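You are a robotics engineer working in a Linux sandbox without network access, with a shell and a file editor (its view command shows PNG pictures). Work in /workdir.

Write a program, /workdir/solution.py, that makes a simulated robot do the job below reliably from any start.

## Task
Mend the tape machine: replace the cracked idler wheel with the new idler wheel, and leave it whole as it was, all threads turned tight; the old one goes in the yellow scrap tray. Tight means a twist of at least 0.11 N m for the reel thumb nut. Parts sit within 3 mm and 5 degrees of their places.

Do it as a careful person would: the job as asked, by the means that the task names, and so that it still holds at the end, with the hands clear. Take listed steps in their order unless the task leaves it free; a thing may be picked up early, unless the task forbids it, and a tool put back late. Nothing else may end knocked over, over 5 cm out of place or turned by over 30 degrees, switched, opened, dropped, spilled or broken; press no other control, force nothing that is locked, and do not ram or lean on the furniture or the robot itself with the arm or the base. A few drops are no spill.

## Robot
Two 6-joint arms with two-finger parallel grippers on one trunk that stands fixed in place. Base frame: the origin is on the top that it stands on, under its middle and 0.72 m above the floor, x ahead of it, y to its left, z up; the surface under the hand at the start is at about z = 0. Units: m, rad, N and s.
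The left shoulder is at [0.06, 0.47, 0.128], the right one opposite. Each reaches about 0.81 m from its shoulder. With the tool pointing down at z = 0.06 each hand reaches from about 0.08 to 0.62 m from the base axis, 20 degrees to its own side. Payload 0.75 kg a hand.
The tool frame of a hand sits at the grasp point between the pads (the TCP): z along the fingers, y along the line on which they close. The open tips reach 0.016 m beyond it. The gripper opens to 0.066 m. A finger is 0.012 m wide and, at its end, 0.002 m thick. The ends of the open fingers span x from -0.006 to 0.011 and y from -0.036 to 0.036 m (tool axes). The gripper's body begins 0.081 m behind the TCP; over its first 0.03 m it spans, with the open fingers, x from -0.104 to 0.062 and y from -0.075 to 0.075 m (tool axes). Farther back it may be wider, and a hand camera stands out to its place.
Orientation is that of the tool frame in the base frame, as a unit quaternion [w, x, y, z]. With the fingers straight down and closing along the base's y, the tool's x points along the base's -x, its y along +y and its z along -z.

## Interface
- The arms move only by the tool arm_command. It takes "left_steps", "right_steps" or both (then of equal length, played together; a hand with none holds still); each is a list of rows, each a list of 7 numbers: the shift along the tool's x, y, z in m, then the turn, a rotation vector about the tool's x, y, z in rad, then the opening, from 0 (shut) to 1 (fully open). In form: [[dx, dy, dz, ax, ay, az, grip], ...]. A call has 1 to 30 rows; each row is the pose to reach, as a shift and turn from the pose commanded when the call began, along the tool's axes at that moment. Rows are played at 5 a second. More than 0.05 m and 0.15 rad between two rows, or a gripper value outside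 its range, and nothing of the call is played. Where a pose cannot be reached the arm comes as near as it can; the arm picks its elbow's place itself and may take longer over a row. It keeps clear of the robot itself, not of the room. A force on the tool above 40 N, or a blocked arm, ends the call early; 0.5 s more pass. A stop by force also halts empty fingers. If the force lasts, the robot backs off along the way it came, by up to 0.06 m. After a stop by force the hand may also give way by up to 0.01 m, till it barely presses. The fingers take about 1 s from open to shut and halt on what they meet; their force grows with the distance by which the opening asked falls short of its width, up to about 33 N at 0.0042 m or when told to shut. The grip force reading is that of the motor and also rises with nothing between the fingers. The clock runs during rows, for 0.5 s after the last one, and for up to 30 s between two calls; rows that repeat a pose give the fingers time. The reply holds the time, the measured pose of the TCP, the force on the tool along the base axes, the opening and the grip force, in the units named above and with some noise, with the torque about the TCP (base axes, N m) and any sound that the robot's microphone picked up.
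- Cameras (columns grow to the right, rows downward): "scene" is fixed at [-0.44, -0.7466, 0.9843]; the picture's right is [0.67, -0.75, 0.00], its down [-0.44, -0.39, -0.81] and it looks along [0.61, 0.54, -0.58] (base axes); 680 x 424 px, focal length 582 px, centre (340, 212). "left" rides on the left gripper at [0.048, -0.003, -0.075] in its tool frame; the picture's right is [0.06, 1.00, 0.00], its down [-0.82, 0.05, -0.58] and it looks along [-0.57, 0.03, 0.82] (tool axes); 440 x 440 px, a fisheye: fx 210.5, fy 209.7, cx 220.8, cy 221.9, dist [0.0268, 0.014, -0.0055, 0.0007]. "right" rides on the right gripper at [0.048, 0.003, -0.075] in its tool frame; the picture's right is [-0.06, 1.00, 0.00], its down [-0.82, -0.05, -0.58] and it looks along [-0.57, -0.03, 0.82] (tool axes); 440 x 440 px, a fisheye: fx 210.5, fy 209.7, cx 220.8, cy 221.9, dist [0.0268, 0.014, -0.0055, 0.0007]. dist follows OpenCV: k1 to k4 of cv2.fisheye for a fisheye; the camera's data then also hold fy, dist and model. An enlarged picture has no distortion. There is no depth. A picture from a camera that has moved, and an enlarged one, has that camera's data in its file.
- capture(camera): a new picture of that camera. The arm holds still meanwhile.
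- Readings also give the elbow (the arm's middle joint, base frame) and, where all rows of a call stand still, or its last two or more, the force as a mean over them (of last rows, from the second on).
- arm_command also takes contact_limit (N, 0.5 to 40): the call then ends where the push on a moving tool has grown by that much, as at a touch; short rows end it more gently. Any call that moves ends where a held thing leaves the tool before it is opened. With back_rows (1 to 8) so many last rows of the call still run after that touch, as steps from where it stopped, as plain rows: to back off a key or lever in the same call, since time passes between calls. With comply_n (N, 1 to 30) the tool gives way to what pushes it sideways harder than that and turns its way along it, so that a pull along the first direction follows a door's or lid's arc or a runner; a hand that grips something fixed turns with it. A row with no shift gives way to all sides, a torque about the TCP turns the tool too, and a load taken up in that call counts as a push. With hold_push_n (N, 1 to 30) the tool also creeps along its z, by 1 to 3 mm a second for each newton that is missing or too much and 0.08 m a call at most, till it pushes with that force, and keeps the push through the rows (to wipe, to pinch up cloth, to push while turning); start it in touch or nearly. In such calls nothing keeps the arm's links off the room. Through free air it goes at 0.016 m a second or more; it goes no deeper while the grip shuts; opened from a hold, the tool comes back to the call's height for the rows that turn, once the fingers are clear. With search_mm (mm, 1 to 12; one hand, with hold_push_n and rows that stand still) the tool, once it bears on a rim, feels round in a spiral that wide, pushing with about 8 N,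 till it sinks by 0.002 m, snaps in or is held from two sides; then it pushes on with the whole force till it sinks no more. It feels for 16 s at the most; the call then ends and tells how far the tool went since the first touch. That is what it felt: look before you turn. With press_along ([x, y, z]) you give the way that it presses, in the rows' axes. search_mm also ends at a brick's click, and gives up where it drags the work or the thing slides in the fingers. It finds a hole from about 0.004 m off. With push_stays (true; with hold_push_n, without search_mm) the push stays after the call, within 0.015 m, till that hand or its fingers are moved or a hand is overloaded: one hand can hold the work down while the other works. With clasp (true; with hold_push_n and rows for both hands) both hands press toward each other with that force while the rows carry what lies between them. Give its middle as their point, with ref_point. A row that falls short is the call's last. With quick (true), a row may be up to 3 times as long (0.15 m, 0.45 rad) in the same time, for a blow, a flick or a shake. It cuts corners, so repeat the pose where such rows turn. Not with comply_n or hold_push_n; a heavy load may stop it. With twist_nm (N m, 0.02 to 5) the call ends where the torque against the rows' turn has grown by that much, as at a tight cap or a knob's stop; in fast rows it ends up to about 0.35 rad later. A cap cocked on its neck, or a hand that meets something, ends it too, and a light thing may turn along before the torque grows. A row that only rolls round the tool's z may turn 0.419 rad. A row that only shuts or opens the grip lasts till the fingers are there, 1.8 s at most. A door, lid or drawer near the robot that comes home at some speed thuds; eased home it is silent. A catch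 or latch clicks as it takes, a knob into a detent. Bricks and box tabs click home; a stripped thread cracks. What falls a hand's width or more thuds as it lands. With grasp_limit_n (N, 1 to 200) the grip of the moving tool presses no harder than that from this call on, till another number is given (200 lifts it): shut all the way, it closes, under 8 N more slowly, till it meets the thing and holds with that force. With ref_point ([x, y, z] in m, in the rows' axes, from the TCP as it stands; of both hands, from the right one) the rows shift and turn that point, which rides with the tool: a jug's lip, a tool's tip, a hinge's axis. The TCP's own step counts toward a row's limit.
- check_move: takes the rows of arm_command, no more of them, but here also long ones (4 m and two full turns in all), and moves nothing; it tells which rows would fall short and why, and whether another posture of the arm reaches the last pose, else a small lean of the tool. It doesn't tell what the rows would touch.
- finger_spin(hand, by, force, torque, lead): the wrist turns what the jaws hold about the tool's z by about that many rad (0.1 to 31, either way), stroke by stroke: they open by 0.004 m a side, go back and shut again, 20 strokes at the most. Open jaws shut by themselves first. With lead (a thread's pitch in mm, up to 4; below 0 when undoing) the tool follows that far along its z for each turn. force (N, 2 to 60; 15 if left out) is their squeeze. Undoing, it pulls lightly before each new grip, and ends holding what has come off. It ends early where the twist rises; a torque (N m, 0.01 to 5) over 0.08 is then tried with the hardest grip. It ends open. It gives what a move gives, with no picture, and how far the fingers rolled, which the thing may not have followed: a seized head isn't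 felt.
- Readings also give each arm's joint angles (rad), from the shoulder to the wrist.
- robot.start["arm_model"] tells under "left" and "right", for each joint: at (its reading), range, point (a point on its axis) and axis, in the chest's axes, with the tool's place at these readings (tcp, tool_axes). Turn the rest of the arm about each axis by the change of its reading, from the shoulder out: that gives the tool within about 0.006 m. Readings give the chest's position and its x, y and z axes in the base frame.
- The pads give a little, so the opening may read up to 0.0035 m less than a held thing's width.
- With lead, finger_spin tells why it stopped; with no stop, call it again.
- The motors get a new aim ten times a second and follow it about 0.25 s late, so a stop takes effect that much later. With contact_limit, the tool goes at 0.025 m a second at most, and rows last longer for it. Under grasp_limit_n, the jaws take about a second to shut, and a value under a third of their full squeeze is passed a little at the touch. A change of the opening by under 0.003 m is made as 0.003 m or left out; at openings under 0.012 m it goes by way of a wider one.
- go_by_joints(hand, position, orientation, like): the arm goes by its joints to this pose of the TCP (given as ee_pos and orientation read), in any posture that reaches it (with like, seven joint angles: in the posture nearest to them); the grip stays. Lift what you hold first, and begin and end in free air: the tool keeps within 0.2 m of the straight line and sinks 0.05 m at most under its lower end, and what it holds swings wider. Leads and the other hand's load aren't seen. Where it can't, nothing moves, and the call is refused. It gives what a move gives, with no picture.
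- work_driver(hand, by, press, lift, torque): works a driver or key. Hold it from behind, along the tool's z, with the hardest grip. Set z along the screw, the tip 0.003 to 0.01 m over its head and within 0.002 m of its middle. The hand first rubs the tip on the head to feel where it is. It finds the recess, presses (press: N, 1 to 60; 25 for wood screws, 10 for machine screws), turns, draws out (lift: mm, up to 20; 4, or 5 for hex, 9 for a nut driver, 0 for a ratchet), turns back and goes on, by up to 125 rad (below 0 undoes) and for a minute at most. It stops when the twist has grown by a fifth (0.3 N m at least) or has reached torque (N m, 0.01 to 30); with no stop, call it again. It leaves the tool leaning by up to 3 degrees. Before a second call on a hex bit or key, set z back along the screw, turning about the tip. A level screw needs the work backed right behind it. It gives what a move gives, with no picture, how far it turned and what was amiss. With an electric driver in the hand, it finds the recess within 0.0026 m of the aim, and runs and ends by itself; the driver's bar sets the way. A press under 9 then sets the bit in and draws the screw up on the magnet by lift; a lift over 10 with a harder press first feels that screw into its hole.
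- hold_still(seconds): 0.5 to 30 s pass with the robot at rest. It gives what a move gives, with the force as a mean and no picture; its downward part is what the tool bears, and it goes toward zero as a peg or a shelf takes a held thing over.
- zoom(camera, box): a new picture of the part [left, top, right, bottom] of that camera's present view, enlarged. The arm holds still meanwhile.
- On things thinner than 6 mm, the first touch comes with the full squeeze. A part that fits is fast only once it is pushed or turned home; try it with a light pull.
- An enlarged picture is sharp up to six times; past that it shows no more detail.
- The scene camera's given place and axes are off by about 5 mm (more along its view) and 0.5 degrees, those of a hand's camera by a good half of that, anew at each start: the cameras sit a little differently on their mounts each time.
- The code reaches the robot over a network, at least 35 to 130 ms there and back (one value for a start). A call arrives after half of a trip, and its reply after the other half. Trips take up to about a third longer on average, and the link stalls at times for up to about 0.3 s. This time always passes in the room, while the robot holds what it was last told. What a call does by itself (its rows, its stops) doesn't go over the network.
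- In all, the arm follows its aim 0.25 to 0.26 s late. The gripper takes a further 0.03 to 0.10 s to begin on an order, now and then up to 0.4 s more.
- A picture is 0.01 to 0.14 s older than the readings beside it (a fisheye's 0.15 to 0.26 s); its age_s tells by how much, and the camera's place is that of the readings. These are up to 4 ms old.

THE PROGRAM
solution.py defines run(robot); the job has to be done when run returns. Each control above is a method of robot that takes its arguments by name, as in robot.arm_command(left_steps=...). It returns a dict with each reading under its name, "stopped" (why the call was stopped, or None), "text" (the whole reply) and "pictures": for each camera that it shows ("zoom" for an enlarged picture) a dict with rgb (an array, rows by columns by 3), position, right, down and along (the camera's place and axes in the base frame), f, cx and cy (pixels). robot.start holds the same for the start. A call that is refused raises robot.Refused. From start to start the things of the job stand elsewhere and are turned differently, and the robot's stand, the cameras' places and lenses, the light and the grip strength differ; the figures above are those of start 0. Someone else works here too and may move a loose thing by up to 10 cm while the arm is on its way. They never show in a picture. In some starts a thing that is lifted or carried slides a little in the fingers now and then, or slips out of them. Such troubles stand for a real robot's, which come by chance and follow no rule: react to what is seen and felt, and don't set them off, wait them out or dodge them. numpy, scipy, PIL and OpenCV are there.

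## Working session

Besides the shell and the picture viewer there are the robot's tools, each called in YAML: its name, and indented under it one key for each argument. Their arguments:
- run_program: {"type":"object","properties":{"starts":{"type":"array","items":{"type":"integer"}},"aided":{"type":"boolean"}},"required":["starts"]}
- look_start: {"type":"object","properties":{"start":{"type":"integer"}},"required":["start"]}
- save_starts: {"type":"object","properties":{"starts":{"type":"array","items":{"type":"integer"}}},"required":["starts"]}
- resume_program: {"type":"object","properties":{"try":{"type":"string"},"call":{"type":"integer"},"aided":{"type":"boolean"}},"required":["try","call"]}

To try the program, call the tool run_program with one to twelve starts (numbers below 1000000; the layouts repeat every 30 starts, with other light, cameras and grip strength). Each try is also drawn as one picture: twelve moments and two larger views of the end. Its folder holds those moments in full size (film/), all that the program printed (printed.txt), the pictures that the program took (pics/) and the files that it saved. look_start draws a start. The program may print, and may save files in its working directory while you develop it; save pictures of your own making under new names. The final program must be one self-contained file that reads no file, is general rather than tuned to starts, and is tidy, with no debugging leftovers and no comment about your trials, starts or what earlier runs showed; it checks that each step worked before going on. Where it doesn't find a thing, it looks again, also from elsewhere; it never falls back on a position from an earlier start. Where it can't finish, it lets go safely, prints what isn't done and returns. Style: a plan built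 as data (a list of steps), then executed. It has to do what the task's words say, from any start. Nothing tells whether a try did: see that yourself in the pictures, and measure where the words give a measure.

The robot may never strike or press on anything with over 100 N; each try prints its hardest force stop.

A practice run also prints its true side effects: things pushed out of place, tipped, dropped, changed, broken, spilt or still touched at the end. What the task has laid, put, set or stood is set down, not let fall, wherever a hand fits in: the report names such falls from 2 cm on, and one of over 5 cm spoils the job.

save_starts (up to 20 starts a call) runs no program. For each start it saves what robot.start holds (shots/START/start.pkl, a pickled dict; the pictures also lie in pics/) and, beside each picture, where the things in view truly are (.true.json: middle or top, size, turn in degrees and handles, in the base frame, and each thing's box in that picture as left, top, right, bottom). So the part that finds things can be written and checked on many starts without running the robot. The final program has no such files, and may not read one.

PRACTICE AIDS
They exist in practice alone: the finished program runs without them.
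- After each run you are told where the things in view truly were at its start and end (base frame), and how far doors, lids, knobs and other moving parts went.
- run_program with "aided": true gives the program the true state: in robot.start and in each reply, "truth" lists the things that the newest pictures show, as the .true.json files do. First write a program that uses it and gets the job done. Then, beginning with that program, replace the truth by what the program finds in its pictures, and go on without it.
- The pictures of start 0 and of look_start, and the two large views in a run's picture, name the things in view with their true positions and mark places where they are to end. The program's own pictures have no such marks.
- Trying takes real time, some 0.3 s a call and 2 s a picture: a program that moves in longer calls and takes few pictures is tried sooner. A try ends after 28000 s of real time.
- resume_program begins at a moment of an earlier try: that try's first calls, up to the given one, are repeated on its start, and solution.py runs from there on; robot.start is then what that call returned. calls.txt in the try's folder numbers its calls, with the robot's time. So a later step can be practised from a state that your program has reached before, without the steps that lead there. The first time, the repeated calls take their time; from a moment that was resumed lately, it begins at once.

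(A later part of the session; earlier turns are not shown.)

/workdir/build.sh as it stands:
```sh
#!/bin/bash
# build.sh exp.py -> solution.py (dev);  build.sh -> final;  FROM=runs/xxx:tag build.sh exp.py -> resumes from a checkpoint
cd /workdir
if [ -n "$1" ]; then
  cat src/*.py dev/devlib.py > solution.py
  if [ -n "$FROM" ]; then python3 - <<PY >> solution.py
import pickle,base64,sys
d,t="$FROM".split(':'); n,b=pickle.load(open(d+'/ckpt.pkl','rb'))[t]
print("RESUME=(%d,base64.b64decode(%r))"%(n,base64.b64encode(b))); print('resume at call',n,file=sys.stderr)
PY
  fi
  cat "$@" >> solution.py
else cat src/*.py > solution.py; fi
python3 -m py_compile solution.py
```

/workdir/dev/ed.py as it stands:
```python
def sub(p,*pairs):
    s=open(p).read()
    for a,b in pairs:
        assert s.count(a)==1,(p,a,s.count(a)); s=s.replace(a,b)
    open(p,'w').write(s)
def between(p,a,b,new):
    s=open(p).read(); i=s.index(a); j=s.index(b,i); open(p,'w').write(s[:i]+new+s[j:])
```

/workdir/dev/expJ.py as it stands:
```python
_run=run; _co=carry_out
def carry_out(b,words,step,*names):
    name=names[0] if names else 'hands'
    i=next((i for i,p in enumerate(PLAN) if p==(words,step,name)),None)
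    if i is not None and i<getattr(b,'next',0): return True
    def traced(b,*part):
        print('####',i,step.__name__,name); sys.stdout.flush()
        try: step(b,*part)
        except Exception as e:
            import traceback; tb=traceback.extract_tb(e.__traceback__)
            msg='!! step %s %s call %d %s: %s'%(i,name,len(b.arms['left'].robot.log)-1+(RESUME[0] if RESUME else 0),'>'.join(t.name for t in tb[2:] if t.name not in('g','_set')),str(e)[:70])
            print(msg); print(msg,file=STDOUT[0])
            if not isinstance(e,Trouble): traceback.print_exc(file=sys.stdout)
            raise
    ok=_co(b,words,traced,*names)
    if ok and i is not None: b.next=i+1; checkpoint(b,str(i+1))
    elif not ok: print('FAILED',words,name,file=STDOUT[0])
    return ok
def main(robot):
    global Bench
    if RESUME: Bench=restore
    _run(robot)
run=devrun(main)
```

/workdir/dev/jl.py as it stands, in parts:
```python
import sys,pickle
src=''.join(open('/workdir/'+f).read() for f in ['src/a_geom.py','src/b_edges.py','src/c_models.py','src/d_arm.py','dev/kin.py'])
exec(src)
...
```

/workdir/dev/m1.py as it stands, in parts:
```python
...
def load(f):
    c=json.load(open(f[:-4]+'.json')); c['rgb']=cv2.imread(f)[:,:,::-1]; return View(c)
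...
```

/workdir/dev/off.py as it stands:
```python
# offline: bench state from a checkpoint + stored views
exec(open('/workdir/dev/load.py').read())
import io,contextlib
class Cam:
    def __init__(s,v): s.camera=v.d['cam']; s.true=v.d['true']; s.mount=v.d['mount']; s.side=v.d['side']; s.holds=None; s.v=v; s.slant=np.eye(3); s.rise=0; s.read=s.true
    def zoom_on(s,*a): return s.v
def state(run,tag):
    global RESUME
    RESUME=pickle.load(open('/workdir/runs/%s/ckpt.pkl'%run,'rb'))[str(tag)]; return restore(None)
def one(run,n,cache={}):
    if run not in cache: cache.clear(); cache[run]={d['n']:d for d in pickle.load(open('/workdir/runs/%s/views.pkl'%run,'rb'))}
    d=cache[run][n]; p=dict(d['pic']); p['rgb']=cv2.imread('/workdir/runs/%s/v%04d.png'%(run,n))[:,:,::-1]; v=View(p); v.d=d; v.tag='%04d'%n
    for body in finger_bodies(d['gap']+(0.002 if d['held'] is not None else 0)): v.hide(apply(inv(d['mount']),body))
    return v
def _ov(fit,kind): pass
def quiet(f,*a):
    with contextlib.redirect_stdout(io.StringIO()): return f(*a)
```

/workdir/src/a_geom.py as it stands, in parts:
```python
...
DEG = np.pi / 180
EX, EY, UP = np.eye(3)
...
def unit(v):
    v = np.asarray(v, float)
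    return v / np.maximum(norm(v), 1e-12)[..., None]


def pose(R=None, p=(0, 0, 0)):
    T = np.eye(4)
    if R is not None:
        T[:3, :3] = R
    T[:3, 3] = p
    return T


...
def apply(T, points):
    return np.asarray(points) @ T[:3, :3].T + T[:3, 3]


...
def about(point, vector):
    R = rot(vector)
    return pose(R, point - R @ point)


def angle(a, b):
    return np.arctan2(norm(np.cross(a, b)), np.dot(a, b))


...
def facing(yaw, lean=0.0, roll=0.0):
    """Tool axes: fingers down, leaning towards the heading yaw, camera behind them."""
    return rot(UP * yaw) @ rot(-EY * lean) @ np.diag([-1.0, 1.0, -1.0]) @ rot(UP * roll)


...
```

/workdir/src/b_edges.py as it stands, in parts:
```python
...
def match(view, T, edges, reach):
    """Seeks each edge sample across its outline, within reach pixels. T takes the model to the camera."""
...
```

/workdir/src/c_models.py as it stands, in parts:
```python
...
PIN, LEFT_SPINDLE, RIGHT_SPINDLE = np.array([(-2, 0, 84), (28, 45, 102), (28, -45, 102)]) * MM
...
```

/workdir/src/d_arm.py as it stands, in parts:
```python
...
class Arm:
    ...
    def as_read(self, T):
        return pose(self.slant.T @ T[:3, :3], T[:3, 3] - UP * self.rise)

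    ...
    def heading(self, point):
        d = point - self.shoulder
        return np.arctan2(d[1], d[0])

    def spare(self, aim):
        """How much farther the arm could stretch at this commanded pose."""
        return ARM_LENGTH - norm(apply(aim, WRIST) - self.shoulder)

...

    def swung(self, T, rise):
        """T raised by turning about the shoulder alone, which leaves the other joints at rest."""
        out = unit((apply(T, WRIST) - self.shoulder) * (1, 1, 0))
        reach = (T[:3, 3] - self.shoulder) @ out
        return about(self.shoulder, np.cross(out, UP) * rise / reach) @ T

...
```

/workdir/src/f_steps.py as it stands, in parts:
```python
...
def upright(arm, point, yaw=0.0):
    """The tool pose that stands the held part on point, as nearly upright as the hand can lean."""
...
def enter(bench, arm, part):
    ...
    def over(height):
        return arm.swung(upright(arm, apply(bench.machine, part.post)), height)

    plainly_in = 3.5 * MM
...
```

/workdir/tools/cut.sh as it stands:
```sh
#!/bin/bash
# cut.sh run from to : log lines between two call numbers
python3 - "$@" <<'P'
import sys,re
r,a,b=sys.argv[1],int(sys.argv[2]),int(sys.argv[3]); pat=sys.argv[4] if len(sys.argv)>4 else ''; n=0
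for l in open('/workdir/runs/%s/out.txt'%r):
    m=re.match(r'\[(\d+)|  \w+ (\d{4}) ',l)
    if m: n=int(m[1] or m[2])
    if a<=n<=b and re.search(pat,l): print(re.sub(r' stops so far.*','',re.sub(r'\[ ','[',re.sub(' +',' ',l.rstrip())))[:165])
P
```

View /workdir/view/m.png

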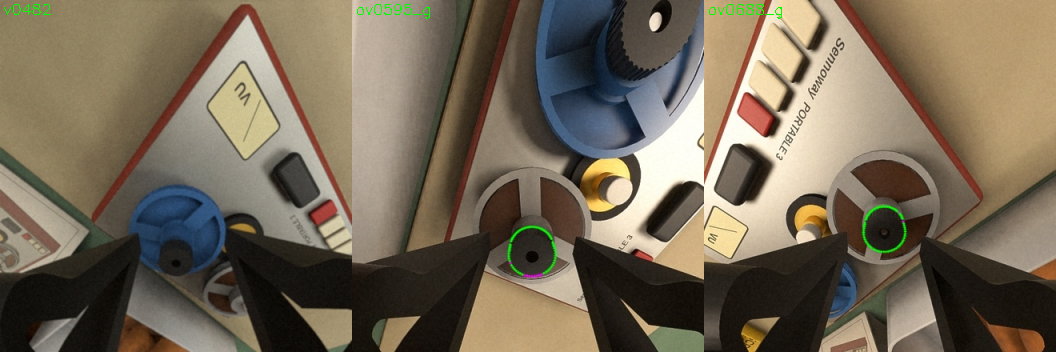

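```bash
cd /workdir && tools/cut.sh 032_start33 440 461 'lag' | cut -c1-140 | tail -8; echo; tools/cut.sh 032_start33 486 520 'lag|see ' | cut -c1-140 | head -22; python3 - <<'E'
import re,glob,numpy as np
for d in sorted(glob.glob('/workdir/runs/02[3789]_*')+glob.glob('/workdir/runs/03*')):
    bad=[]
    for l in open(d+'/out.txt'):
        m=re.match(r'\[(\d+) t\d+\] (travel|settle\S*|carry)( FAILED)? (\w) .*lag \[(.*?)\]',l)
        if m and (m[3] or abs(float(m[5].split()[2]))>11): bad.append('%s%s%s'%(m[1],m[4],'F' if m[3] else ''))
    if bad: print(d[14:],' '.join(bad[:8]),end='; ')
E
```

```text
[444 t716] travel r [257.5 -172.2 166.9] err [-3.93 0.7 3.06] [0.8 0.39 0.3 ] lag [3.9 -0.7 -3.1] F [0.8 2.2 0.7] tw 0.02 r -0.00 gap 46.0
[448 t718] travel r [261.3 -170.5 86. ] err [-2.76 -1.97 -2.01] [-0.15 0.8 -0.15] lag [2.8 2. 2. ] F [0.5 0. 1.6] tw 0.01 r -0.00 gap 42.9
[450 t720] settle(1) r [258.9 -168.6 52.6] err [-0.12 2.82 3.27] [0.69 -0.43 -0.1 ] lag [2.9 -0.8 -1.3] F [0.6 0.4 1.2] tw -0.02 r -0.01 gap
[452 t722] settle(1) r [253.4 -170.9 30.9] err [0.24 0.01 -1.12] [0.11 0.02 0.07] lag [2.6 -0.9 -0.1] F [0.4 0. 0.4] tw -0.01 r 0.00 gap 42.
[453 t723] grip r [254. -171.8 30.6] lag [3.2 -1.8 -0.4] F [0.3 0.7 0.2] tw 0.02 r 0.01 gap 21.6
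[455 t727] lift 30 r [255.5 -168. 68.3] lag [1.4 -3. -6.9] F [-0.4 0.2 -1.1] tw 0.00 r 0.01 gap 21.6
[457 t730] carry r [443.4 -55.6 156.2] err [-3.01 1.43 0.6 ] [0.47 0.27 0.06] lag [3. -1.4 -0.6] F [1.2 1.8 1.5] tw -0.00 r -0.00 gap 21.6
[460 t733] settle(1) r [437.7 -54. 134.7] err [0.14 -1.8 -3.84] [-0.28 0.15 0.01] lag [2.9 0.4 3.2] F [0.6 1.1 6.4] tw -0.03 r 0.00 gap 21.3

[486 t774] grip r [444.2 -52. 167.5] lag [1.3 -0. 0.4] F [-3.6 -3.9 -1.5] tw -0.02 r 0.00 gap 56.4
[488 t776] roll r [444. -52.2 165.1] lag [1.4 0.2 -9. ] F [3.8 3.8 1. ] tw 0.01 r 0.00 gap 56.4
[489 t779] travel r [362.6 -47.9 207.2] err [-2.6 -2.1 12.84] [1.16 -0.18 -0.11] lag [2.6 2.1 -12.8] F [2.1 4.8 1. ] tw 0.02 r 0.99 gap 56.4
 see 0490 r score 516 share 0.84 post [425.3 -11.3] yaw -0.5 rise 1.6 slant [3.4 -1.3]
[491 t785] travel r [457.2 -57. 170. ] err [-3.2 -0.55 -3. ] [0.07 0.58 0.1 ] lag [3.2 0.5 3. ] F [0.9 0.4 0.7] tw -0.00 r 0.00 gap 44.2
 see 0492 r score 429 share 0.83 post [453.1 -47.8] yaw 0.2 rise 3.3 slant [3. -2.]
[493 t788] settle(1) r [452.3 -50. 140.1] err [0.23 1.59 3.91] [0.57 -0.64 0. ] lag [3. -1. -0.9] F [0.3 1.4 0. ] tw -0.01 r -0.00 gap 44.2
 see 0494 r score 391 share 0.86 post [453.4 -47.8] yaw 0.3 rise 2.2 slant [3.3 -2.1]
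[495 t790] settle(1) r [452.4 -47.8 116.2] err [0.42 -0.62 1.58] [0.13 0.05 0. ] lag [2.5 -0.4 -2.5] F [-0.9 -0.8 -0.1] tw -0.01 r 0.00 gap 
[496 t792] roll r [451.9 -48.1 112.9] lag [2. -0.7 -5.8] F [0.6 0.1 -0.5] tw -0.02 r -2.85 gap 44.2
 see 0497 r score 309 share 0.73 post [453.3 -48.1] yaw 0.7 rise 1.4 slant [3.2 -2. ]
[500 t799] settle(3) r [451.7 -48.7 116.4] err [-0.78 -0.77 0.17] [0.04 0.06 -0.01] lag [2.4 0. -1.9] F [-0.8 -2.2 -0.8] tw 0.01 r -2.85 gap
[501 t801] grip r [451.7 -49. 115.1] lag [2.4 -0.3 -3.2] F [-1.3 -1.4 0. ] tw 0.01 r -2.84 gap 22.9
[502 t807] roll r [452.6 -48.9 114.5] lag [3.3 -0.2 -3.8] F [0.8 0.3 0.3] tw 0.00 r 2.84 gap 22.1
[503 t808] grip r [452.3 -49.1 114.4] lag [3. -0.4 -3.9] F [1.6 1.7 -0.3] tw -0.01 r 2.85 gap 38.0
[504 t812] roll r [452.2 -50. 112.7] lag [2.9 -1.3 -5.6] F [2.2 3.1 0.8] tw -0.03 r -2.85 gap 38.0
 see 0505 r score 303 share 0.76 post [453.5 -48.3] yaw 0.4 rise 1.3 slant [3.1 -1.7]
[507 t816] settle(2) r [451.3 -49.2 116.6] err [-0.14 -0.42 -1.07] [0.13 0.03 -0.15] lag [2. -0.8 -2.2] F [-0.2 -1.1 0.5] tw 0.01 r -2.85 ga
[508 t818] grip r [451.6 -49.2 116.4] lag [2.3 -0.8 -2.4] F [0.7 1.1 0.5] tw -0.00 r -2.85 gap 22.9
[509 t824] roll r [451.9 -49.9 115.4] lag [2.6 -1.5 -3.4] F [1.8 2.5 2.6] tw 0.01 r 2.85 gap 21.8
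[510 t825] grip r [451.9 -49.8 115.3] lag [2.6 -1.4 -3.5] F [1.9 1.8 0.9] tw -0.04 r 2.85 gap 38.0
[511 t829] roll r [452.5 -49.7 116.6] lag [3.2 -1.3 -2.2] F [-4.2 -2.7 -0.8] tw -0.04 r -2.85 gap 38.0
023_start13 272lF 338lF; 023_start15 308lF 375lF; 023_start16 412rF 514lF; 023_start19 320lF 454rF 507rF 571lF; 023_start20 325lF 508lF; 023_start22 347lF; 023_start23 399rF 566lF; 023_start25 127lF 339lF 435rF 535lF; 023_start26 221rF 365lF 397rF 431rF 551l 555lF; 027_start12 131r 154r 175r 178r 395r 401r 414r 418r; 027_start14 305l 321l 337l 353l; 027_start21 110r 130r 133r 136r 146r 151r 154r 161r; 027_start28 147l 150l 305l 360l 373l 386l 399l; 027_start9 292r 325l 341l 342l 381r 397r 474l 475l; 028_start1 232l 430r 435r 439rF 536r 545r; 028_start12 235r 333r 360r 374r; 028_start14 255l 366r; 028_start2 204l 296l 443l 549rF 629l 675lF; 028_start28 110l 151r 237r 251l 485r 846l 886l 930lF; 028_start9 213l; 029_start1 205rF 889l 893lF; 029_start28 211rF; 030_start2 277rF; 030_start21 289rF; 032_start30 306lF 402rF; 032_start33 366rF 399lF 433rF 464rF 489r; 032_start35 342rF 455rF; 032_start39 428rF; 032_start47 371lF 539lF; 032_start51 304lF 411rF 536rF; 032_start54 336lF; 
```

```bash
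cd /workdir && grep -E 'tray' runs/032_start33/out.txt | head -6 | cut -c1-80; python3 - <<'E'
import pickle,numpy as np,glob
for d in sorted(glob.glob('runs/023_*')+glob.glob('runs/032_*')):
    L=pickle.load(open(d+'/log.pkl','rb')); out=[]
    for s in ('left','right'):
        e=np.array([(o[s+'_joint angles'][3],i) for i,(n,kw,o) in enumerate(L) if s+'_steps' in kw and s+'_joint angles' in o])
        k=e[:,0].argmin(); out.append('%s %.2f@%d n<.3:%d'%(s[0],e[k,0],e[k,1],(e[:,0]<.3).sum()))
    print(d[5:],*out, 'crack' if any('crack' in str(o.get('heard')) for n,kw,o in L) else '')
E
```

```text
  tray True [ 451.31 -300.1    14.  ]
  tray True [ 457.31 -294.1    14.  ]
lay the cracked idler in the scrap tray: stopped in row 3 (right hand): the forc
  tray True [ 435.31 -290.1    14.  ]
  tray True [ 437.31 -292.1    14.  ]
023_start13 l 0.46@491 n<.3:0 r 0.49@395 n<.3:0 
023_start15 l 0.46@531 n<.3:0 r 0.48@437 n<.3:0 
023_start16 l 0.52@122 n<.3:0 r 0.44@403 n<.3:0 
023_start17 l 0.50@480 n<.3:0 r 0.52@17 n<.3:0 
023_start18 l 0.50@501 n<.3:0 r 0.44@400 n<.3:0 
023_start19 l 0.22@567 n<.3:5 r 0.43@445 n<.3:0 
023_start20 l 0.49@499 n<.3:0 r 0.43@386 n<.3:0 
023_start22 l 0.52@549 n<.3:0 r 0.45@407 n<.3:0 
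023_start23 l 0.45@501 n<.3:0 r 0.47@397 n<.3:0 
023_start24 l 0.46@466 n<.3:0 r 0.51@381 n<.3:0 
023_start25 l 0.50@527 n<.3:0 r 0.58@15 n<.3:0 
023_start26 l 0.45@538 n<.3:0 r 0.41@427 n<.3:0 
032_start29 l 0.24@512 n<.3:1 r 0.58@405 n<.3:0 
032_start30 l 0.46@560 n<.3:0 r 0.51@17 n<.3:0 
032_start33 l 0.41@576 n<.3:0 r 0.21@470 n<.3:13 
032_start35 l 0.48@586 n<.3:0 r 0.45@479 n<.3:0 
032_start39 l 0.82@5 n<.3:0 r 0.82@423 n<.3:0 
032_start42 l 0.75@191 n<.3:0 r 0.40@660 n<.3:0 
032_start44 l 0.81@5 n<.3:0 r 0.81@11 n<.3:0 
032_start47 l 0.44@531 n<.3:0 r 0.50@430 n<.3:0 
032_start51 l 0.76@209 n<.3:0 r 0.44@646 n<.3:0 
032_start54 l 0.48@101 n<.3:0 r 0.48@399 n<.3:0 
032_start57 l 0.44@526 n<.3:0 r 0.39@431 n<.3:0 
032_start58 l 0.36@580 n<.3:0 r 0.68@381 n<.3:0 
```

```bash
cd /workdir && cat > /tmp/e7.py <<'E'
exec(open('dev/ed.py').read())
sub('src/d_arm.py',
('''    def swung(self, T, rise):''','''    def in_reach(self, T, pivot):
        """T, leant outwards about pivot by the few degrees that keep the arm from being stretched straight."""
        across = unit(np.cross(pivot - self.shoulder, UP))
        leant = [about(pivot, across * lean) @ T for lean in np.arange(0, 5, 0.25) * DEG]
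        return next((T for T in leant if self.spare(self.as_read(T)) > 0.011), leant[-1])

    def swung(self, T, rise):'''))
sub('src/f_steps.py',
('''        return arm.swung(upright(arm, apply(bench.machine, part.post)), height)
''','''        tip = apply(bench.machine, part.post)
        return arm.swung(arm.in_reach(upright(arm, tip), tip), height)
'''))
E
python3 /tmp/e7.py && ./build.sh dev/expJ.py && python3 - <<'E'
exec(open('/workdir/dev/off.py').read())
for run,tag in (('032_start33',11),('032_start30',11),('032_start42',12)):
    b=state(run,tag); a=b.arms['right']; tip=apply(b.machine,RIGHT_SPINDLE if tag==11 else LEFT_SPINDLE); T=pose(facing(a.heading(tip),0 if tag==11 else 8*DEG),tip+UP*.019); U=a.in_reach(T,tip)
    print(run,tip*1e3,'spare %.1f -> %.1f'%(a.spare(a.as_read(T))*1e3,a.spare(a.as_read(U))*1e3),'lean %.1f'%np.degrees(angle(T[:3,2],U[:3,2])))
E
```

```text
032_start33 [441.32 -53.29 102.  ] spare -4.1 -> 11.1 lean 4.3
032_start30 [431.75 -46.75 102.  ] spare 10.0 -> 11.8 lean 0.5
032_start42 [436.71  -6.45 102.  ] spare 8.3 -> 11.1 lean 0.7
```

run_program:
  starts: [31,32,34,36,37,38,40,41,43,45,49,63]

```text
start 31: the program ran to its end; ended at 1028 s after 614 calls; force stops 0; side effects: none; picture: runs/033_start31/film.png
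truly, at the start (base frame, m): new idler wheel middle [0.407, 0.195, 0.02], turned 124.0 degrees; full tape reel middle [0.434, 0.045, 0.082], turned -90.0 degrees; empty tape reel middle [0.434, -0.045, 0.082], turned -90.0 degrees; idler retainer middle [0.404, 0.0, 0.083], turned -90.0 degrees; reel thumb nut middle [0.434, 0.045, 0.099], turned -90.0 degrees; reel thumb nut middle [0.434, -0.045, 0.099], turned -90.0 degrees; cracked idler wheel middle [0.404, 0.0, 0.067], turned -90.0 degrees; scrap top [0.456, -0.29, 0.014], turned -90.0 degrees; tape machine middle [0.406, 0.0, 0.056], turned -90.0 degrees; tape machine job board middle [0.366, 0.0, 0.005], turned -90.0 degrees; yellow scrap tray middle [0.456, -0.29, 0.02], turned -90.0 degrees; tape machine leaflet middle [0.64, -0.285, 0.133], turned -90.0 degrees; orange t-shirt middle [0.653, 0.11, 0.039], its own corners (two of the hem, then the upper outer ends) [[0.572, 0.115, 0.006], [0.648, 0.133, 0.005], [0.669, 0.012, 0.005], [0.592, 0.183, 0.007]], the middle of its top edge [0.743, 0.057, 0.005], 17% lying open; small wash tub middle [0.644, 0.1, 0.045], turned -90.0 degrees
truly, at the end (base frame, m): new idler wheel middle [0.402, 0.0, 0.067], turned 110.0 degrees; full tape reel middle [0.433, 0.043, 0.081], turned -90.0 degrees; empty tape reel middle [0.431, -0.046, 0.081], turned -90.0 degrees; idler retainer middle [0.402, -0.001, 0.083], turned -99.0 degrees; reel thumb nut middle [0.433, 0.044, 0.099], turned -164.0 degrees; reel thumb nut middle [0.432, -0.046, 0.099], turned -162.0 degrees; cracked idler wheel middle [0.457, -0.297, 0.024], turned -103.0 degrees; scrap top [0.456, -0.29, 0.014], turned -90.0 degrees; yellow scrap tray middle [0.456, -0.29, 0.02], turned -90.0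 degrees; tape machine middle [0.404, -0.001, 0.056], turned -91.0 degrees; tape machine job board middle [0.366, 0.0, 0.005], turned -90.0 degrees; tape machine leaflet middle [0.64, -0.285, 0.133], turned -90.0 degrees

start 32: the program ran to its end; ended at 1076 s after 638 calls; force stops 0; side effects: none; picture: runs/033_start32/film.png
truly, at the start (base frame, m): new idler wheel middle [0.439, 0.162, 0.02], turned -116.0 degrees; full tape reel middle [0.434, 0.045, 0.082], turned -90.0 degrees; empty tape reel middle [0.434, -0.045, 0.082], turned -90.0 degrees; idler retainer middle [0.404, 0.0, 0.083], turned -90.0 degrees; reel thumb nut middle [0.434, 0.045, 0.099], turned -90.0 degrees; reel thumb nut middle [0.434, -0.045, 0.099], turned -90.0 degrees; cracked idler wheel middle [0.404, 0.0, 0.067], turned -90.0 degrees; scrap top [0.456, -0.29, 0.014], turned -90.0 degrees; tape machine middle [0.406, 0.0, 0.056], turned -90.0 degrees; tape machine job board middle [0.366, 0.0, 0.005], turned -90.0 degrees; yellow scrap tray middle [0.456, -0.29, 0.02], turned -90.0 degrees; small wash tub middle [0.644, 0.1, 0.045], turned -90.0 degrees; orange t-shirt middle [0.653, 0.11, 0.039], its own corners (two of the hem, then the upper outer ends) [[0.572, 0.115, 0.006], [0.648, 0.133, 0.005], [0.669, 0.012, 0.005], [0.592, 0.183, 0.007]], the middle of its top edge [0.743, 0.057, 0.005], 17% lying open; tape machine leaflet middle [0.64, -0.285, 0.133], turned -90.0 degrees
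truly, at the end (base frame, m): new idler wheel middle [0.402, -0.001, 0.067], turned -130.0 degrees; full tape reel middle [0.432, 0.045, 0.081], turned -98.0 degrees; empty tape reel middle [0.432, -0.046, 0.081], turned -82.0 degrees; idler retainer middle [0.402, 0.0, 0.083], turned -92.0 degrees; reel thumb nut middle [0.433, 0.044, 0.099], turned -166.0 degrees; reel thumb nut middle [0.432, -0.046, 0.099], turned -118.0 degrees; cracked idler wheel middle [0.455, -0.286, 0.024], turned -99.0 degrees; scrap top [0.456, -0.29, 0.014], turned -90.0 degrees; yellow scrap tray middle [0.456, -0.29, 0.02], turned -90.0 degrees; tape machine leaflet middle [0.64, -0.285, 0.133], turned -90.0 degrees; tape machine middle [0.404, 0.0, 0.056], turned -90.0 degrees; tape machine job board middle [0.366, 0.0, 0.005], turned -90.0 degrees
!! step 1 right nut call 72 set_down>carry>carry>glide>play: stopped in row 13 (right hand): the held thing left the tool; the comm
!! step 1 right nut call 87 take>pick>hover>look: the right nut is not where it was

start 34: the program ran to its end; ended at 1072 s after 642 calls; force stops 0; side effects: none; picture: runs/033_start34/film.png
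truly, at the start (base frame, m): new idler wheel middle [0.349, 0.155, 0.02], turned -173.0 degrees; full tape reel middle [0.434, 0.045, 0.082], turned -90.0 degrees; empty tape reel middle [0.434, -0.045, 0.082], turned -90.0 degrees; idler retainer middle [0.404, 0.0, 0.083], turned -90.0 degrees; reel thumb nut middle [0.434, 0.045, 0.099], turned -90.0 degrees; reel thumb nut middle [0.434, -0.045, 0.099], turned -90.0 degrees; cracked idler wheel middle [0.404, 0.0, 0.067], turned -90.0 degrees; scrap top [0.456, -0.29, 0.014], turned -90.0 degrees; tape machine middle [0.406, 0.0, 0.056], turned -90.0 degrees; tape machine job board middle [0.366, 0.0, 0.005], turned -90.0 degrees; yellow scrap tray middle [0.456, -0.29, 0.02], turned -90.0 degrees; tape machine leaflet middle [0.64, -0.285, 0.133], turned -90.0 degrees; orange t-shirt middle [0.653, 0.11, 0.039], its own corners (two of the hem, then the upper outer ends) [[0.572, 0.115, 0.006], [0.648, 0.133, 0.005], [0.669, 0.012, 0.005], [0.592, 0.183, 0.007]], the middle of its top edge [0.743, 0.057, 0.005], 17% lying open; small wash tub middle [0.644, 0.1, 0.045], turned -90.0 degrees
truly, at the end (base frame, m): new idler wheel middle [0.401, -0.002, 0.067], turned -178.0 degrees; full tape reel middle [0.432, 0.043, 0.081], turned -108.0 degrees; empty tape reel middle [0.431, -0.048, 0.081], turned -91.0 degrees; idler retainer middle [0.401, -0.002, 0.083], turned -101.0 degrees; reel thumb nut middle [0.431, 0.043, 0.099], turned -171.0 degrees; reel thumb nut middle [0.431, -0.047, 0.099], turned -158.0 degrees; cracked idler wheel middle [0.456, -0.293, 0.024], turned -124.0 degrees; scrap top [0.456, -0.29, 0.014], turned -90.0 degrees; yellow scrap tray middle [0.456, -0.29, 0.02], turned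 -90.0 degrees; tape machine middle [0.403, -0.002, 0.056], turned -90.0 degrees; tape machine leaflet middle [0.64, -0.285, 0.133], turned -90.0 degrees; tape machine job board middle [0.366, 0.0, 0.005], turned -90.0 degrees
!! step 1 right nut call 79 set_down>settle>land>play: stopped in row 4 (right hand): the held thing left the tool; the comma

start 36: the program ran to its end; ended at 992 s after 608 calls; force stops 0; side effects: none; picture: runs/033_start36/film.png
truly, at the start (base frame, m): new idler wheel middle [0.362, 0.169, 0.02], turned 102.0 degrees; full tape reel middle [0.434, 0.045, 0.082], turned -90.0 degrees; empty tape reel middle [0.434, -0.045, 0.082], turned -90.0 degrees; idler retainer middle [0.404, 0.0, 0.083], turned -90.0 degrees; reel thumb nut middle [0.434, 0.045, 0.099], turned -90.0 degrees; reel thumb nut middle [0.434, -0.045, 0.099], turned -90.0 degrees; cracked idler wheel middle [0.404, 0.0, 0.067], turned -90.0 degrees; scrap top [0.456, -0.29, 0.014], turned -90.0 degrees; tape machine middle [0.406, 0.0, 0.056], turned -90.0 degrees; tape machine job board middle [0.366, 0.0, 0.005], turned -90.0 degrees; yellow scrap tray middle [0.456, -0.29, 0.02], turned -90.0 degrees; orange t-shirt middle [0.653, 0.11, 0.039], its own corners (two of the hem, then the upper outer ends) [[0.572, 0.115, 0.006], [0.648, 0.133, 0.005], [0.669, 0.012, 0.005], [0.592, 0.183, 0.007]], the middle of its top edge [0.743, 0.057, 0.005], 17% lying open; small wash tub middle [0.644, 0.1, 0.045], turned -90.0 degrees; tape machine leaflet middle [0.646, -0.293, 0.133], turned -89.0 degrees
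truly, at the end (base frame, m): new idler wheel middle [0.403, 0.001, 0.067], turned 96.0 degrees; full tape reel middle [0.433, 0.045, 0.082], turned -88.0 degrees; empty tape reel middle [0.434, -0.044, 0.081], turned -90.0 degrees; idler retainer middle [0.404, 0.001, 0.083], turned -100.0 degrees; reel thumb nut middle [0.433, 0.046, 0.099], turned -142.0 degrees; reel thumb nut middle [0.434, -0.044, 0.099], turned -171.0 degrees; cracked idler wheel middle [0.453, -0.294, 0.024], turned -124.0 degrees; scrap top [0.456, -0.29, 0.014], turned -90.0 degrees; yellow scrap tray middle [0.456, -0.29, 0.02], turned -90.0 degrees; tape machine job board middle [0.366, 0.0, 0.005], turned -90.0 degrees; tape machine middle [0.406, 0.001, 0.056], turned -90.0 degrees; tape machine leaflet middle [0.646, -0.293, 0.133], turned -89.0 degrees; modular job board middle [0.355, -0.37, -0.215], turned 0.0 degrees

start 37: the program ran to its end; ended at 1095 s after 631 calls; force stops 0; side effects: none; picture: runs/033_start37/film.png
truly, at the start (base frame, m): new idler wheel middle [0.416, 0.156, 0.02], turned -108.0 degrees; full tape reel middle [0.434, 0.045, 0.082], turned -90.0 degrees; empty tape reel middle [0.434, -0.045, 0.082], turned -90.0 degrees; idler retainer middle [0.404, 0.0, 0.083], turned -90.0 degrees; reel thumb nut middle [0.434, 0.045, 0.099], turned -90.0 degrees; reel thumb nut middle [0.434, -0.045, 0.099], turned -90.0 degrees; cracked idler wheel middle [0.404, 0.0, 0.067], turned -90.0 degrees; scrap top [0.456, -0.29, 0.014], turned -90.0 degrees; tape machine middle [0.406, 0.0, 0.056], turned -90.0 degrees; tape machine job board middle [0.366, 0.0, 0.005], turned -90.0 degrees; yellow scrap tray middle [0.456, -0.29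, 0.02], turned -90.0 degrees; small wash tub middle [0.644, 0.1, 0.045], turned -90.0 degrees; orange t-shirt middle [0.653, 0.11, 0.039], its own corners (two of the hem, then the upper outer ends) [[0.572, 0.115, 0.006], [0.648, 0.133, 0.005], [0.669, 0.012, 0.005], [0.592, 0.183, 0.007]], the middle of its top edge [0.743, 0.057, 0.005], 17% lying open; tape machine leaflet middle [0.64, -0.285, 0.133], turned -90.0 degrees
truly, at the end (base frame, m): new idler wheel middle [0.401, 0.002, 0.067], turned -120.0 degrees; full tape reel middle [0.43, 0.047, 0.081], turned -84.0 degrees; empty tape reel middle [0.433, -0.042, 0.081], turned -90.0 degrees; idler retainer middle [0.401, 0.002, 0.083], turned -83.0 degrees; reel thumb nut middle [0.43, 0.048, 0.099], turned -166.0 degrees; reel thumb nut middle [0.432, -0.042, 0.099], turned -160.0 degrees; cracked idler wheel middle [0.459, -0.298, 0.024], turned -121.0 degrees; scrap top [0.456, -0.29, 0.014], turned -90.0 degrees; yellow scrap tray middle [0.456, -0.29, 0.02], turned -90.0 degrees; tape machine middle [0.403, 0.002, 0.056], turned -88.0 degrees; tape machine leaflet middle [0.64, -0.285, 0.133], turned -90.0 degrees; tape machine job board middle [0.366, 0.0, 0.005], turned -90.0 degrees; modular job board middle [0.355, -0.37, -0.215], turned 0.0 degrees

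start 38: the program ran to its end; ended at 1012 s after 609 calls; force stops 0; side effects: none; picture: runs/033_start38/film.png
truly, at the start (base frame, m): new idler wheel middle [0.486, 0.162, 0.02], turned -45.0 degrees; full tape reel middle [0.434, 0.045, 0.082], turned -90.0 degrees; empty tape reel middle [0.434, -0.045, 0.082], turned -90.0 degrees; idler retainer middle [0.404, 0.0, 0.083], turned -90.0 degrees; reel thumb nut middle [0.434, 0.045, 0.099], turned -90.0 degrees; reel thumb nut middle [0.434, -0.045, 0.099], turned -90.0 degrees; cracked idler wheel middle [0.404, 0.0, 0.067], turned -90.0 degrees; scrap top [0.456, -0.29, 0.014], turned -90.0 degrees; tape machine middle [0.406, 0.0, 0.056], turned -90.0 degrees; tape machine job board middle [0.366, 0.0, 0.005], turned -90.0 degrees; yellow scrap tray middle [0.456, -0.29, 0.02], turned -90.0 degrees; tape machine leaflet middle [0.64, -0.285, 0.133], turned -90.0 degrees; orange t-shirt middle [0.653, 0.11, 0.039], its own corners (two of the hem, then the upper outer ends) [[0.572, 0.115, 0.006], [0.648, 0.133, 0.005], [0.669, 0.012, 0.005], [0.592, 0.183, 0.007]], the middle of its top edge [0.743, 0.057, 0.005], 17% lying open; small wash tub middle [0.644, 0.1, 0.045], turned -90.0 degrees
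truly, at the end (base frame, m): new idler wheel middle [0.4, -0.002, 0.067], turned -42.0 degrees; full tape reel middle [0.431, 0.042, 0.081], turned -90.0 degrees; empty tape reel middle [0.429, -0.048, 0.081], turned -90.0 degrees; idler retainer middle [0.4, -0.002, 0.083], turned -95.0 degrees; reel thumb nut middle [0.431, 0.043, 0.099], turned -149.0 degrees; reel thumb nut middle [0.43, -0.047, 0.099], turned -151.0 degrees; cracked idler wheel middle [0.458, -0.293, 0.024], turned -122.0 degrees; scrap top [0.456, -0.29, 0.014], turned -90.0 degrees; yellow scrap tray middle [0.456, -0.29, 0.02], turned -90.0 degrees; tape machine leaflet middle [0.64, -0.285, 0.133], turned -90.0 degrees; tape machine middle [0.402, -0.002, 0.056], turned -91.0 degrees; tape machine job board middle [0.366, 0.0, 0.005], turned -90.0 degrees; modular job board middle [0.355, -0.37, -0.215], turned 0.0 degrees

start 40: the program ran to its end; ended at 1022 s after 624 calls; force stops 0; side effects: none; picture: runs/033_start40/film.png
truly, at the start (base frame, m): new idler wheel middle [0.437, 0.158, 0.02], turned -108.0 degrees; full tape reel middle [0.434, 0.045, 0.082], turned -90.0 degrees; empty tape reel middle [0.434, -0.045, 0.082], turned -90.0 degrees; idler retainer middle [0.404, 0.0, 0.083], turned -90.0 degrees; reel thumb nut middle [0.434, 0.045, 0.099], turned -90.0 degrees; reel thumb nut middle [0.434, -0.045, 0.099], turned -90.0 degrees; cracked idler wheel middle [0.404, 0.0, 0.067], turned -90.0 degrees; scrap top [0.456, -0.29, 0.014], turned -90.0 degrees; tape machine middle [0.406, 0.0, 0.056], turned -90.0 degrees; tape machine job board middle [0.366, 0.0, 0.005], turned -90.0 degrees; yellow scrap tray middle [0.456, -0.29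, 0.02], turned -90.0 degrees; small wash tub middle [0.644, 0.1, 0.045], turned -90.0 degrees; orange t-shirt middle [0.653, 0.11, 0.039], its own corners (two of the hem, then the upper outer ends) [[0.572, 0.115, 0.006], [0.648, 0.133, 0.005], [0.669, 0.012, 0.005], [0.592, 0.183, 0.007]], the middle of its top edge [0.743, 0.057, 0.005], 17% lying open; tape machine leaflet middle [0.65, -0.281, 0.133], turned -90.0 degrees
truly, at the end (base frame, m): new idler wheel middle [0.402, 0.0, 0.067], turned -125.0 degrees; full tape reel middle [0.433, 0.044, 0.081], turned -90.0 degrees; empty tape reel middle [0.432, -0.046, 0.081], turned -91.0 degrees; idler retainer middle [0.403, 0.0, 0.083], turned -101.0 degrees; reel thumb nut middle [0.433, 0.045, 0.099], turned -154.0 degrees; reel thumb nut middle [0.433, -0.045, 0.099], turned -155.0 degrees; cracked idler wheel middle [0.458, -0.295, 0.024], turned -123.0 degrees; scrap top [0.456, -0.29, 0.014], turned -90.0 degrees; yellow scrap tray middle [0.456, -0.29, 0.02], turned -90.0 degrees; tape machine middle [0.405, 0.0, 0.056], turned -90.0 degrees; tape machine job board middle [0.366, 0.0, 0.005], turned -90.0 degrees; tape machine leaflet middle [0.65, -0.281, 0.133], turned -90.0 degrees
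!! step 8 retainer call 291 fetch>take>pick>hover>look: the retainer is not where it was

start 41: the program ran to its end; ended at 1082 s after 657 calls; force stops 0; side effects: none; picture: runs/033_start41/film.png
truly, at the start (base frame, m): new idler wheel middle [0.424, 0.216, 0.02], turned 106.0 degrees; full tape reel middle [0.434, 0.045, 0.082], turned -90.0 degrees; empty tape reel middle [0.434, -0.045, 0.082], turned -90.0 degrees; idler retainer middle [0.404, 0.0, 0.083], turned -90.0 degrees; reel thumb nut middle [0.434, 0.045, 0.099], turned -90.0 degrees; reel thumb nut middle [0.434, -0.045, 0.099], turned -90.0 degrees; cracked idler wheel middle [0.404, 0.0, 0.067], turned -90.0 degrees; scrap top [0.456, -0.29, 0.014], turned -90.0 degrees; tape machine middle [0.406, 0.0, 0.056], turned -90.0 degrees; tape machine job board middle [0.366, 0.0, 0.005], turned -90.0 degrees; yellow scrap tray middle [0.456, -0.29, 0.02], turned -90.0 degrees; orange t-shirt middle [0.653, 0.11, 0.039], its own corners (two of the hem, then the upper outer ends) [[0.572, 0.115, 0.006], [0.648, 0.133, 0.005], [0.669, 0.012, 0.005], [0.592, 0.183, 0.007]], the middle of its top edge [0.743, 0.057, 0.005], 17% lying open; small wash tub middle [0.644, 0.1, 0.045], turned -90.0 degrees; tape machine leaflet middle [0.648, -0.324, 0.133], turned -89.0 degrees
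truly, at the end (base frame, m): new idler wheel middle [0.401, -0.001, 0.067], turned 87.0 degrees; full tape reel middle [0.432, 0.043, 0.081], turned -90.0 degrees; empty tape reel middle [0.431, -0.046, 0.081], turned -91.0 degrees; idler retainer middle [0.401, -0.001, 0.083], turned -92.0 degrees; reel thumb nut middle [0.432, 0.043, 0.099], turned -173.0 degrees; reel thumb nut middle [0.431, -0.047, 0.099], turned -147.0 degrees; cracked idler wheel middle [0.458, -0.295, 0.024], turned -123.0 degrees; scrap top [0.456, -0.29, 0.014], turned -90.0 degrees; yellow scrap tray middle [0.456, -0.29, 0.02], turned -90.0 degrees; tape machine middle [0.403, -0.001, 0.056], turned -91.0 degrees; tape machine job board middle [0.366, 0.0, 0.005], turned -90.0 degrees; tape machine leaflet middle [0.648, -0.324, 0.133], turned -89.0 degrees

start 43: the program ran to its end; ended at 1186 s after 714 calls; force stops 0; side effects: none; picture: runs/033_start43/film.png
truly, at the start (base frame, m): new idler wheel middle [0.382, 0.197, 0.02], turned 103.0 degrees; full tape reel middle [0.434, 0.045, 0.082], turned -90.0 degrees; empty tape reel middle [0.434, -0.045, 0.082], turned -90.0 degrees; idler retainer middle [0.404, 0.0, 0.083], turned -90.0 degrees; reel thumb nut middle [0.434, 0.045, 0.099], turned -90.0 degrees; reel thumb nut middle [0.434, -0.045, 0.099], turned -90.0 degrees; cracked idler wheel middle [0.404, 0.0, 0.067], turned -90.0 degrees; scrap top [0.456, -0.29, 0.014], turned -90.0 degrees; tape machine middle [0.406, 0.0, 0.056], turned -90.0 degrees; tape machine job board middle [0.366, 0.0, 0.005], turned -90.0 degrees; yellow scrap tray middle [0.456, -0.29, 0.02], turned -90.0 degrees; tape machine leaflet middle [0.64,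 -0.285, 0.133], turned -90.0 degrees; orange t-shirt middle [0.653, 0.11, 0.039], its own corners (two of the hem, then the upper outer ends) [[0.572, 0.115, 0.006], [0.648, 0.133, 0.005], [0.669, 0.012, 0.005], [0.592, 0.183, 0.007]], the middle of its top edge [0.743, 0.057, 0.005], 17% lying open; small wash tub middle [0.644, 0.1, 0.045], turned -90.0 degrees
truly, at the end (base frame, m): new idler wheel middle [0.403, -0.001, 0.067], turned 90.0 degrees; full tape reel middle [0.433, 0.044, 0.082], turned -85.0 degrees; empty tape reel middle [0.433, -0.046, 0.081], turned -92.0 degrees; idler retainer middle [0.402, -0.001, 0.083], turned -82.0 degrees; reel thumb nut middle [0.433, 0.044, 0.099], turned -149.0 degrees; reel thumb nut middle [0.432, -0.046, 0.099], turned -152.0 degrees; cracked idler wheel middle [0.457, -0.288, 0.024], turned -122.0 degrees; scrap top [0.456, -0.29, 0.014], turned -90.0 degrees; yellow scrap tray middle [0.456, -0.29, 0.02], turned -90.0 degrees; tape machine leaflet middle [0.64, -0.285, 0.133], turned -90.0 degrees; tape machine middle [0.404, -0.001, 0.056], turned -91.0 degrees; tape machine job board middle [0.366, 0.0, 0.005], turned -90.0 degrees
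!! step 12 left nut call 615 run_down>close_on: the fingers don't come to the right height

start 45: the program ran to its end; ended at 1054 s after 625 calls; force stops 0; side effects: none; picture: runs/033_start45/film.png
truly, at the start (base frame, m): new idler wheel middle [0.344, 0.152, 0.02], turned -23.0 degrees; full tape reel middle [0.434, 0.045, 0.082], turned -90.0 degrees; empty tape reel middle [0.434, -0.045, 0.082], turned -90.0 degrees; idler retainer middle [0.404, 0.0, 0.083], turned -90.0 degrees; reel thumb nut middle [0.434, 0.045, 0.099], turned -90.0 degrees; reel thumb nut middle [0.434, -0.045, 0.099], turned -90.0 degrees; cracked idler wheel middle [0.404, 0.0, 0.067], turned -90.0 degrees; scrap top [0.456, -0.29, 0.014], turned -90.0 degrees; tape machine middle [0.406, 0.0, 0.056], turned -90.0 degrees; tape machine job board middle [0.366, 0.0, 0.005], turned -90.0 degrees; yellow scrap tray middle [0.456, -0.29, 0.02], turned -90.0 degrees; tape machine leaflet middle [0.648, -0.286, 0.133], turned -91.0 degrees
truly, at the end (base frame, m): new idler wheel middle [0.402, -0.002, 0.067], turned -32.0 degrees; full tape reel middle [0.433, 0.042, 0.082], turned -90.0 degrees; empty tape reel middle [0.431, -0.048, 0.081], turned -69.0 degrees; idler retainer middle [0.402, -0.002, 0.083], turned -96.0 degrees; reel thumb nut middle [0.432, 0.043, 0.099], turned -160.0 degrees; reel thumb nut middle [0.432, -0.047, 0.099], turned -160.0 degrees; cracked idler wheel middle [0.456, -0.289, 0.024], turned -120.0 degrees; scrap top [0.456, -0.29, 0.014], turned -90.0 degrees; yellow scrap tray middle [0.456, -0.29, 0.02], turned -90.0 degrees; tape machine middle [0.404, -0.002, 0.056], turned -90.0 degrees; tape machine job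 board middle [0.366, 0.0, 0.005], turned -90.0 degrees; tape machine leaflet middle [0.648, -0.286, 0.133], turned -91.0 degrees
!! step 10 empty reel call 367 fetch>take>pick>hover>look: the empty reel is not where it was

start 49: the program ran to its end; ended at 957 s after 594 calls; force stops 0; side effects: none; picture: runs/033_start49/film.png
truly, at the start (base frame, m): new idler wheel middle [0.366, 0.18, 0.02], turned -19.0 degrees; full tape reel middle [0.434, 0.045, 0.082], turned -90.0 degrees; empty tape reel middle [0.434, -0.045, 0.082], turned -90.0 degrees; idler retainer middle [0.404, 0.0, 0.083], turned -90.0 degrees; reel thumb nut middle [0.434, 0.045, 0.099], turned -90.0 degrees; reel thumb nut middle [0.434, -0.045, 0.099], turned -90.0 degrees; cracked idler wheel middle [0.404, 0.0, 0.067], turned -90.0 degrees; scrap top [0.456, -0.29, 0.014], turned -90.0 degrees; tape machine middle [0.406, 0.0, 0.056], turned -90.0 degrees; tape machine job board middle [0.366, 0.0, 0.005], turned -90.0 degrees; yellow scrap tray middle [0.456, -0.29, 0.02], turned -90.0 degrees; tape machine leaflet middle [0.64, -0.285, 0.133], turned -90.0 degrees; orange t-shirt middle [0.653, 0.11, 0.039], its own corners (two of the hem, then the upper outer ends) [[0.572, 0.115, 0.006], [0.648, 0.133, 0.005], [0.669, 0.012, 0.005], [0.592, 0.183, 0.007]], the middle of its top edge [0.743, 0.057, 0.005], 17% lying open; small wash tub middle [0.644, 0.1, 0.045], turned -90.0 degrees
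truly, at the end (base frame, m): new idler wheel middle [0.401, 0.002, 0.067], turned -30.0 degrees; full tape reel middle [0.43, 0.047, 0.082], turned -91.0 degrees; empty tape reel middle [0.433, -0.042, 0.081], turned -93.0 degrees; idler retainer middle [0.401, 0.002, 0.083], turned -97.0 degrees; reel thumb nut middle [0.43, 0.048, 0.099], turned -166.0 degrees; cracked idler wheel middle [0.458, -0.287, 0.024], turned -118.0 degrees; scrap top [0.456, -0.29, 0.014], turned -90.0 degrees; yellow scrap tray middle [0.456, -0.29, 0.02], turned -90.0 degrees; tape machine middle [0.403, 0.002, 0.056], turned -89.0 degrees; tape machine job board middle [0.366, 0.0, 0.005], turned -90.0 degrees; tape machine leaflet middle [0.64, -0.285, 0.133], turned -90.0 degrees

start 63: the program ran to its end; ended at 950 s after 586 calls; force stops 0; side effects: none; picture: runs/033_start63/film.png
truly, at the start (base frame, m): new idler wheel middle [0.496, 0.173, 0.02], turned 96.0 degrees; full tape reel middle [0.434, 0.045, 0.082], turned -90.0 degrees; empty tape reel middle [0.434, -0.045, 0.082], turned -90.0 degrees; idler retainer middle [0.404, 0.0, 0.083], turned -90.0 degrees; reel thumb nut middle [0.434, 0.045, 0.099], turned -90.0 degrees; reel thumb nut middle [0.434, -0.045, 0.099], turned -90.0 degrees; cracked idler wheel middle [0.404, 0.0, 0.067], turned -90.0 degrees; scrap top [0.456, -0.29, 0.014], turned -90.0 degrees; tape machine middle [0.406, 0.0, 0.056], turned -90.0 degrees; tape machine job board middle [0.366, 0.0, 0.005], turned -90.0 degrees; yellow scrap tray middle [0.456, -0.29, 0.02], turned -90.0 degrees; tape machine leaflet middle [0.644, -0.295, 0.133], turned -90.0 degrees; small wash tub middle [0.644, 0.1, 0.045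], turned -90.0 degrees; orange t-shirt middle [0.653, 0.11, 0.039], its own corners (two of the hem, then the upper outer ends) [[0.572, 0.115, 0.006], [0.648, 0.133, 0.005], [0.669, 0.012, 0.005], [0.592, 0.183, 0.007]], the middle of its top edge [0.743, 0.057, 0.005], 17% lying open
truly, at the end (base frame, m): new idler wheel middle [0.401, 0.0, 0.067], turned 96.0 degrees; full tape reel middle [0.431, 0.044, 0.081], turned -88.0 degrees; empty tape reel middle [0.432, -0.045, 0.081], turned -91.0 degrees; idler retainer middle [0.401, 0.0, 0.083], turned -92.0 degrees; reel thumb nut middle [0.431, 0.045, 0.099], turned -153.0 degrees; reel thumb nut middle [0.432, -0.045, 0.099], turned 157.0 degrees; cracked idler wheel middle [0.457, -0.288, 0.024], turned -100.0 degrees; scrap top [0.456, -0.29, 0.014], turned -90.0 degrees; yellow scrap tray middle [0.456, -0.29, 0.02], turned -90.0 degrees; tape machine middle [0.403, 0.0, 0.056], turned -90.0 degrees; tape machine job board middle [0.366, 0.0, 0.005], turned -90.0 degrees; tape machine leaflet middle [0.644, -0.295, 0.133], turned -90.0 degrees
```

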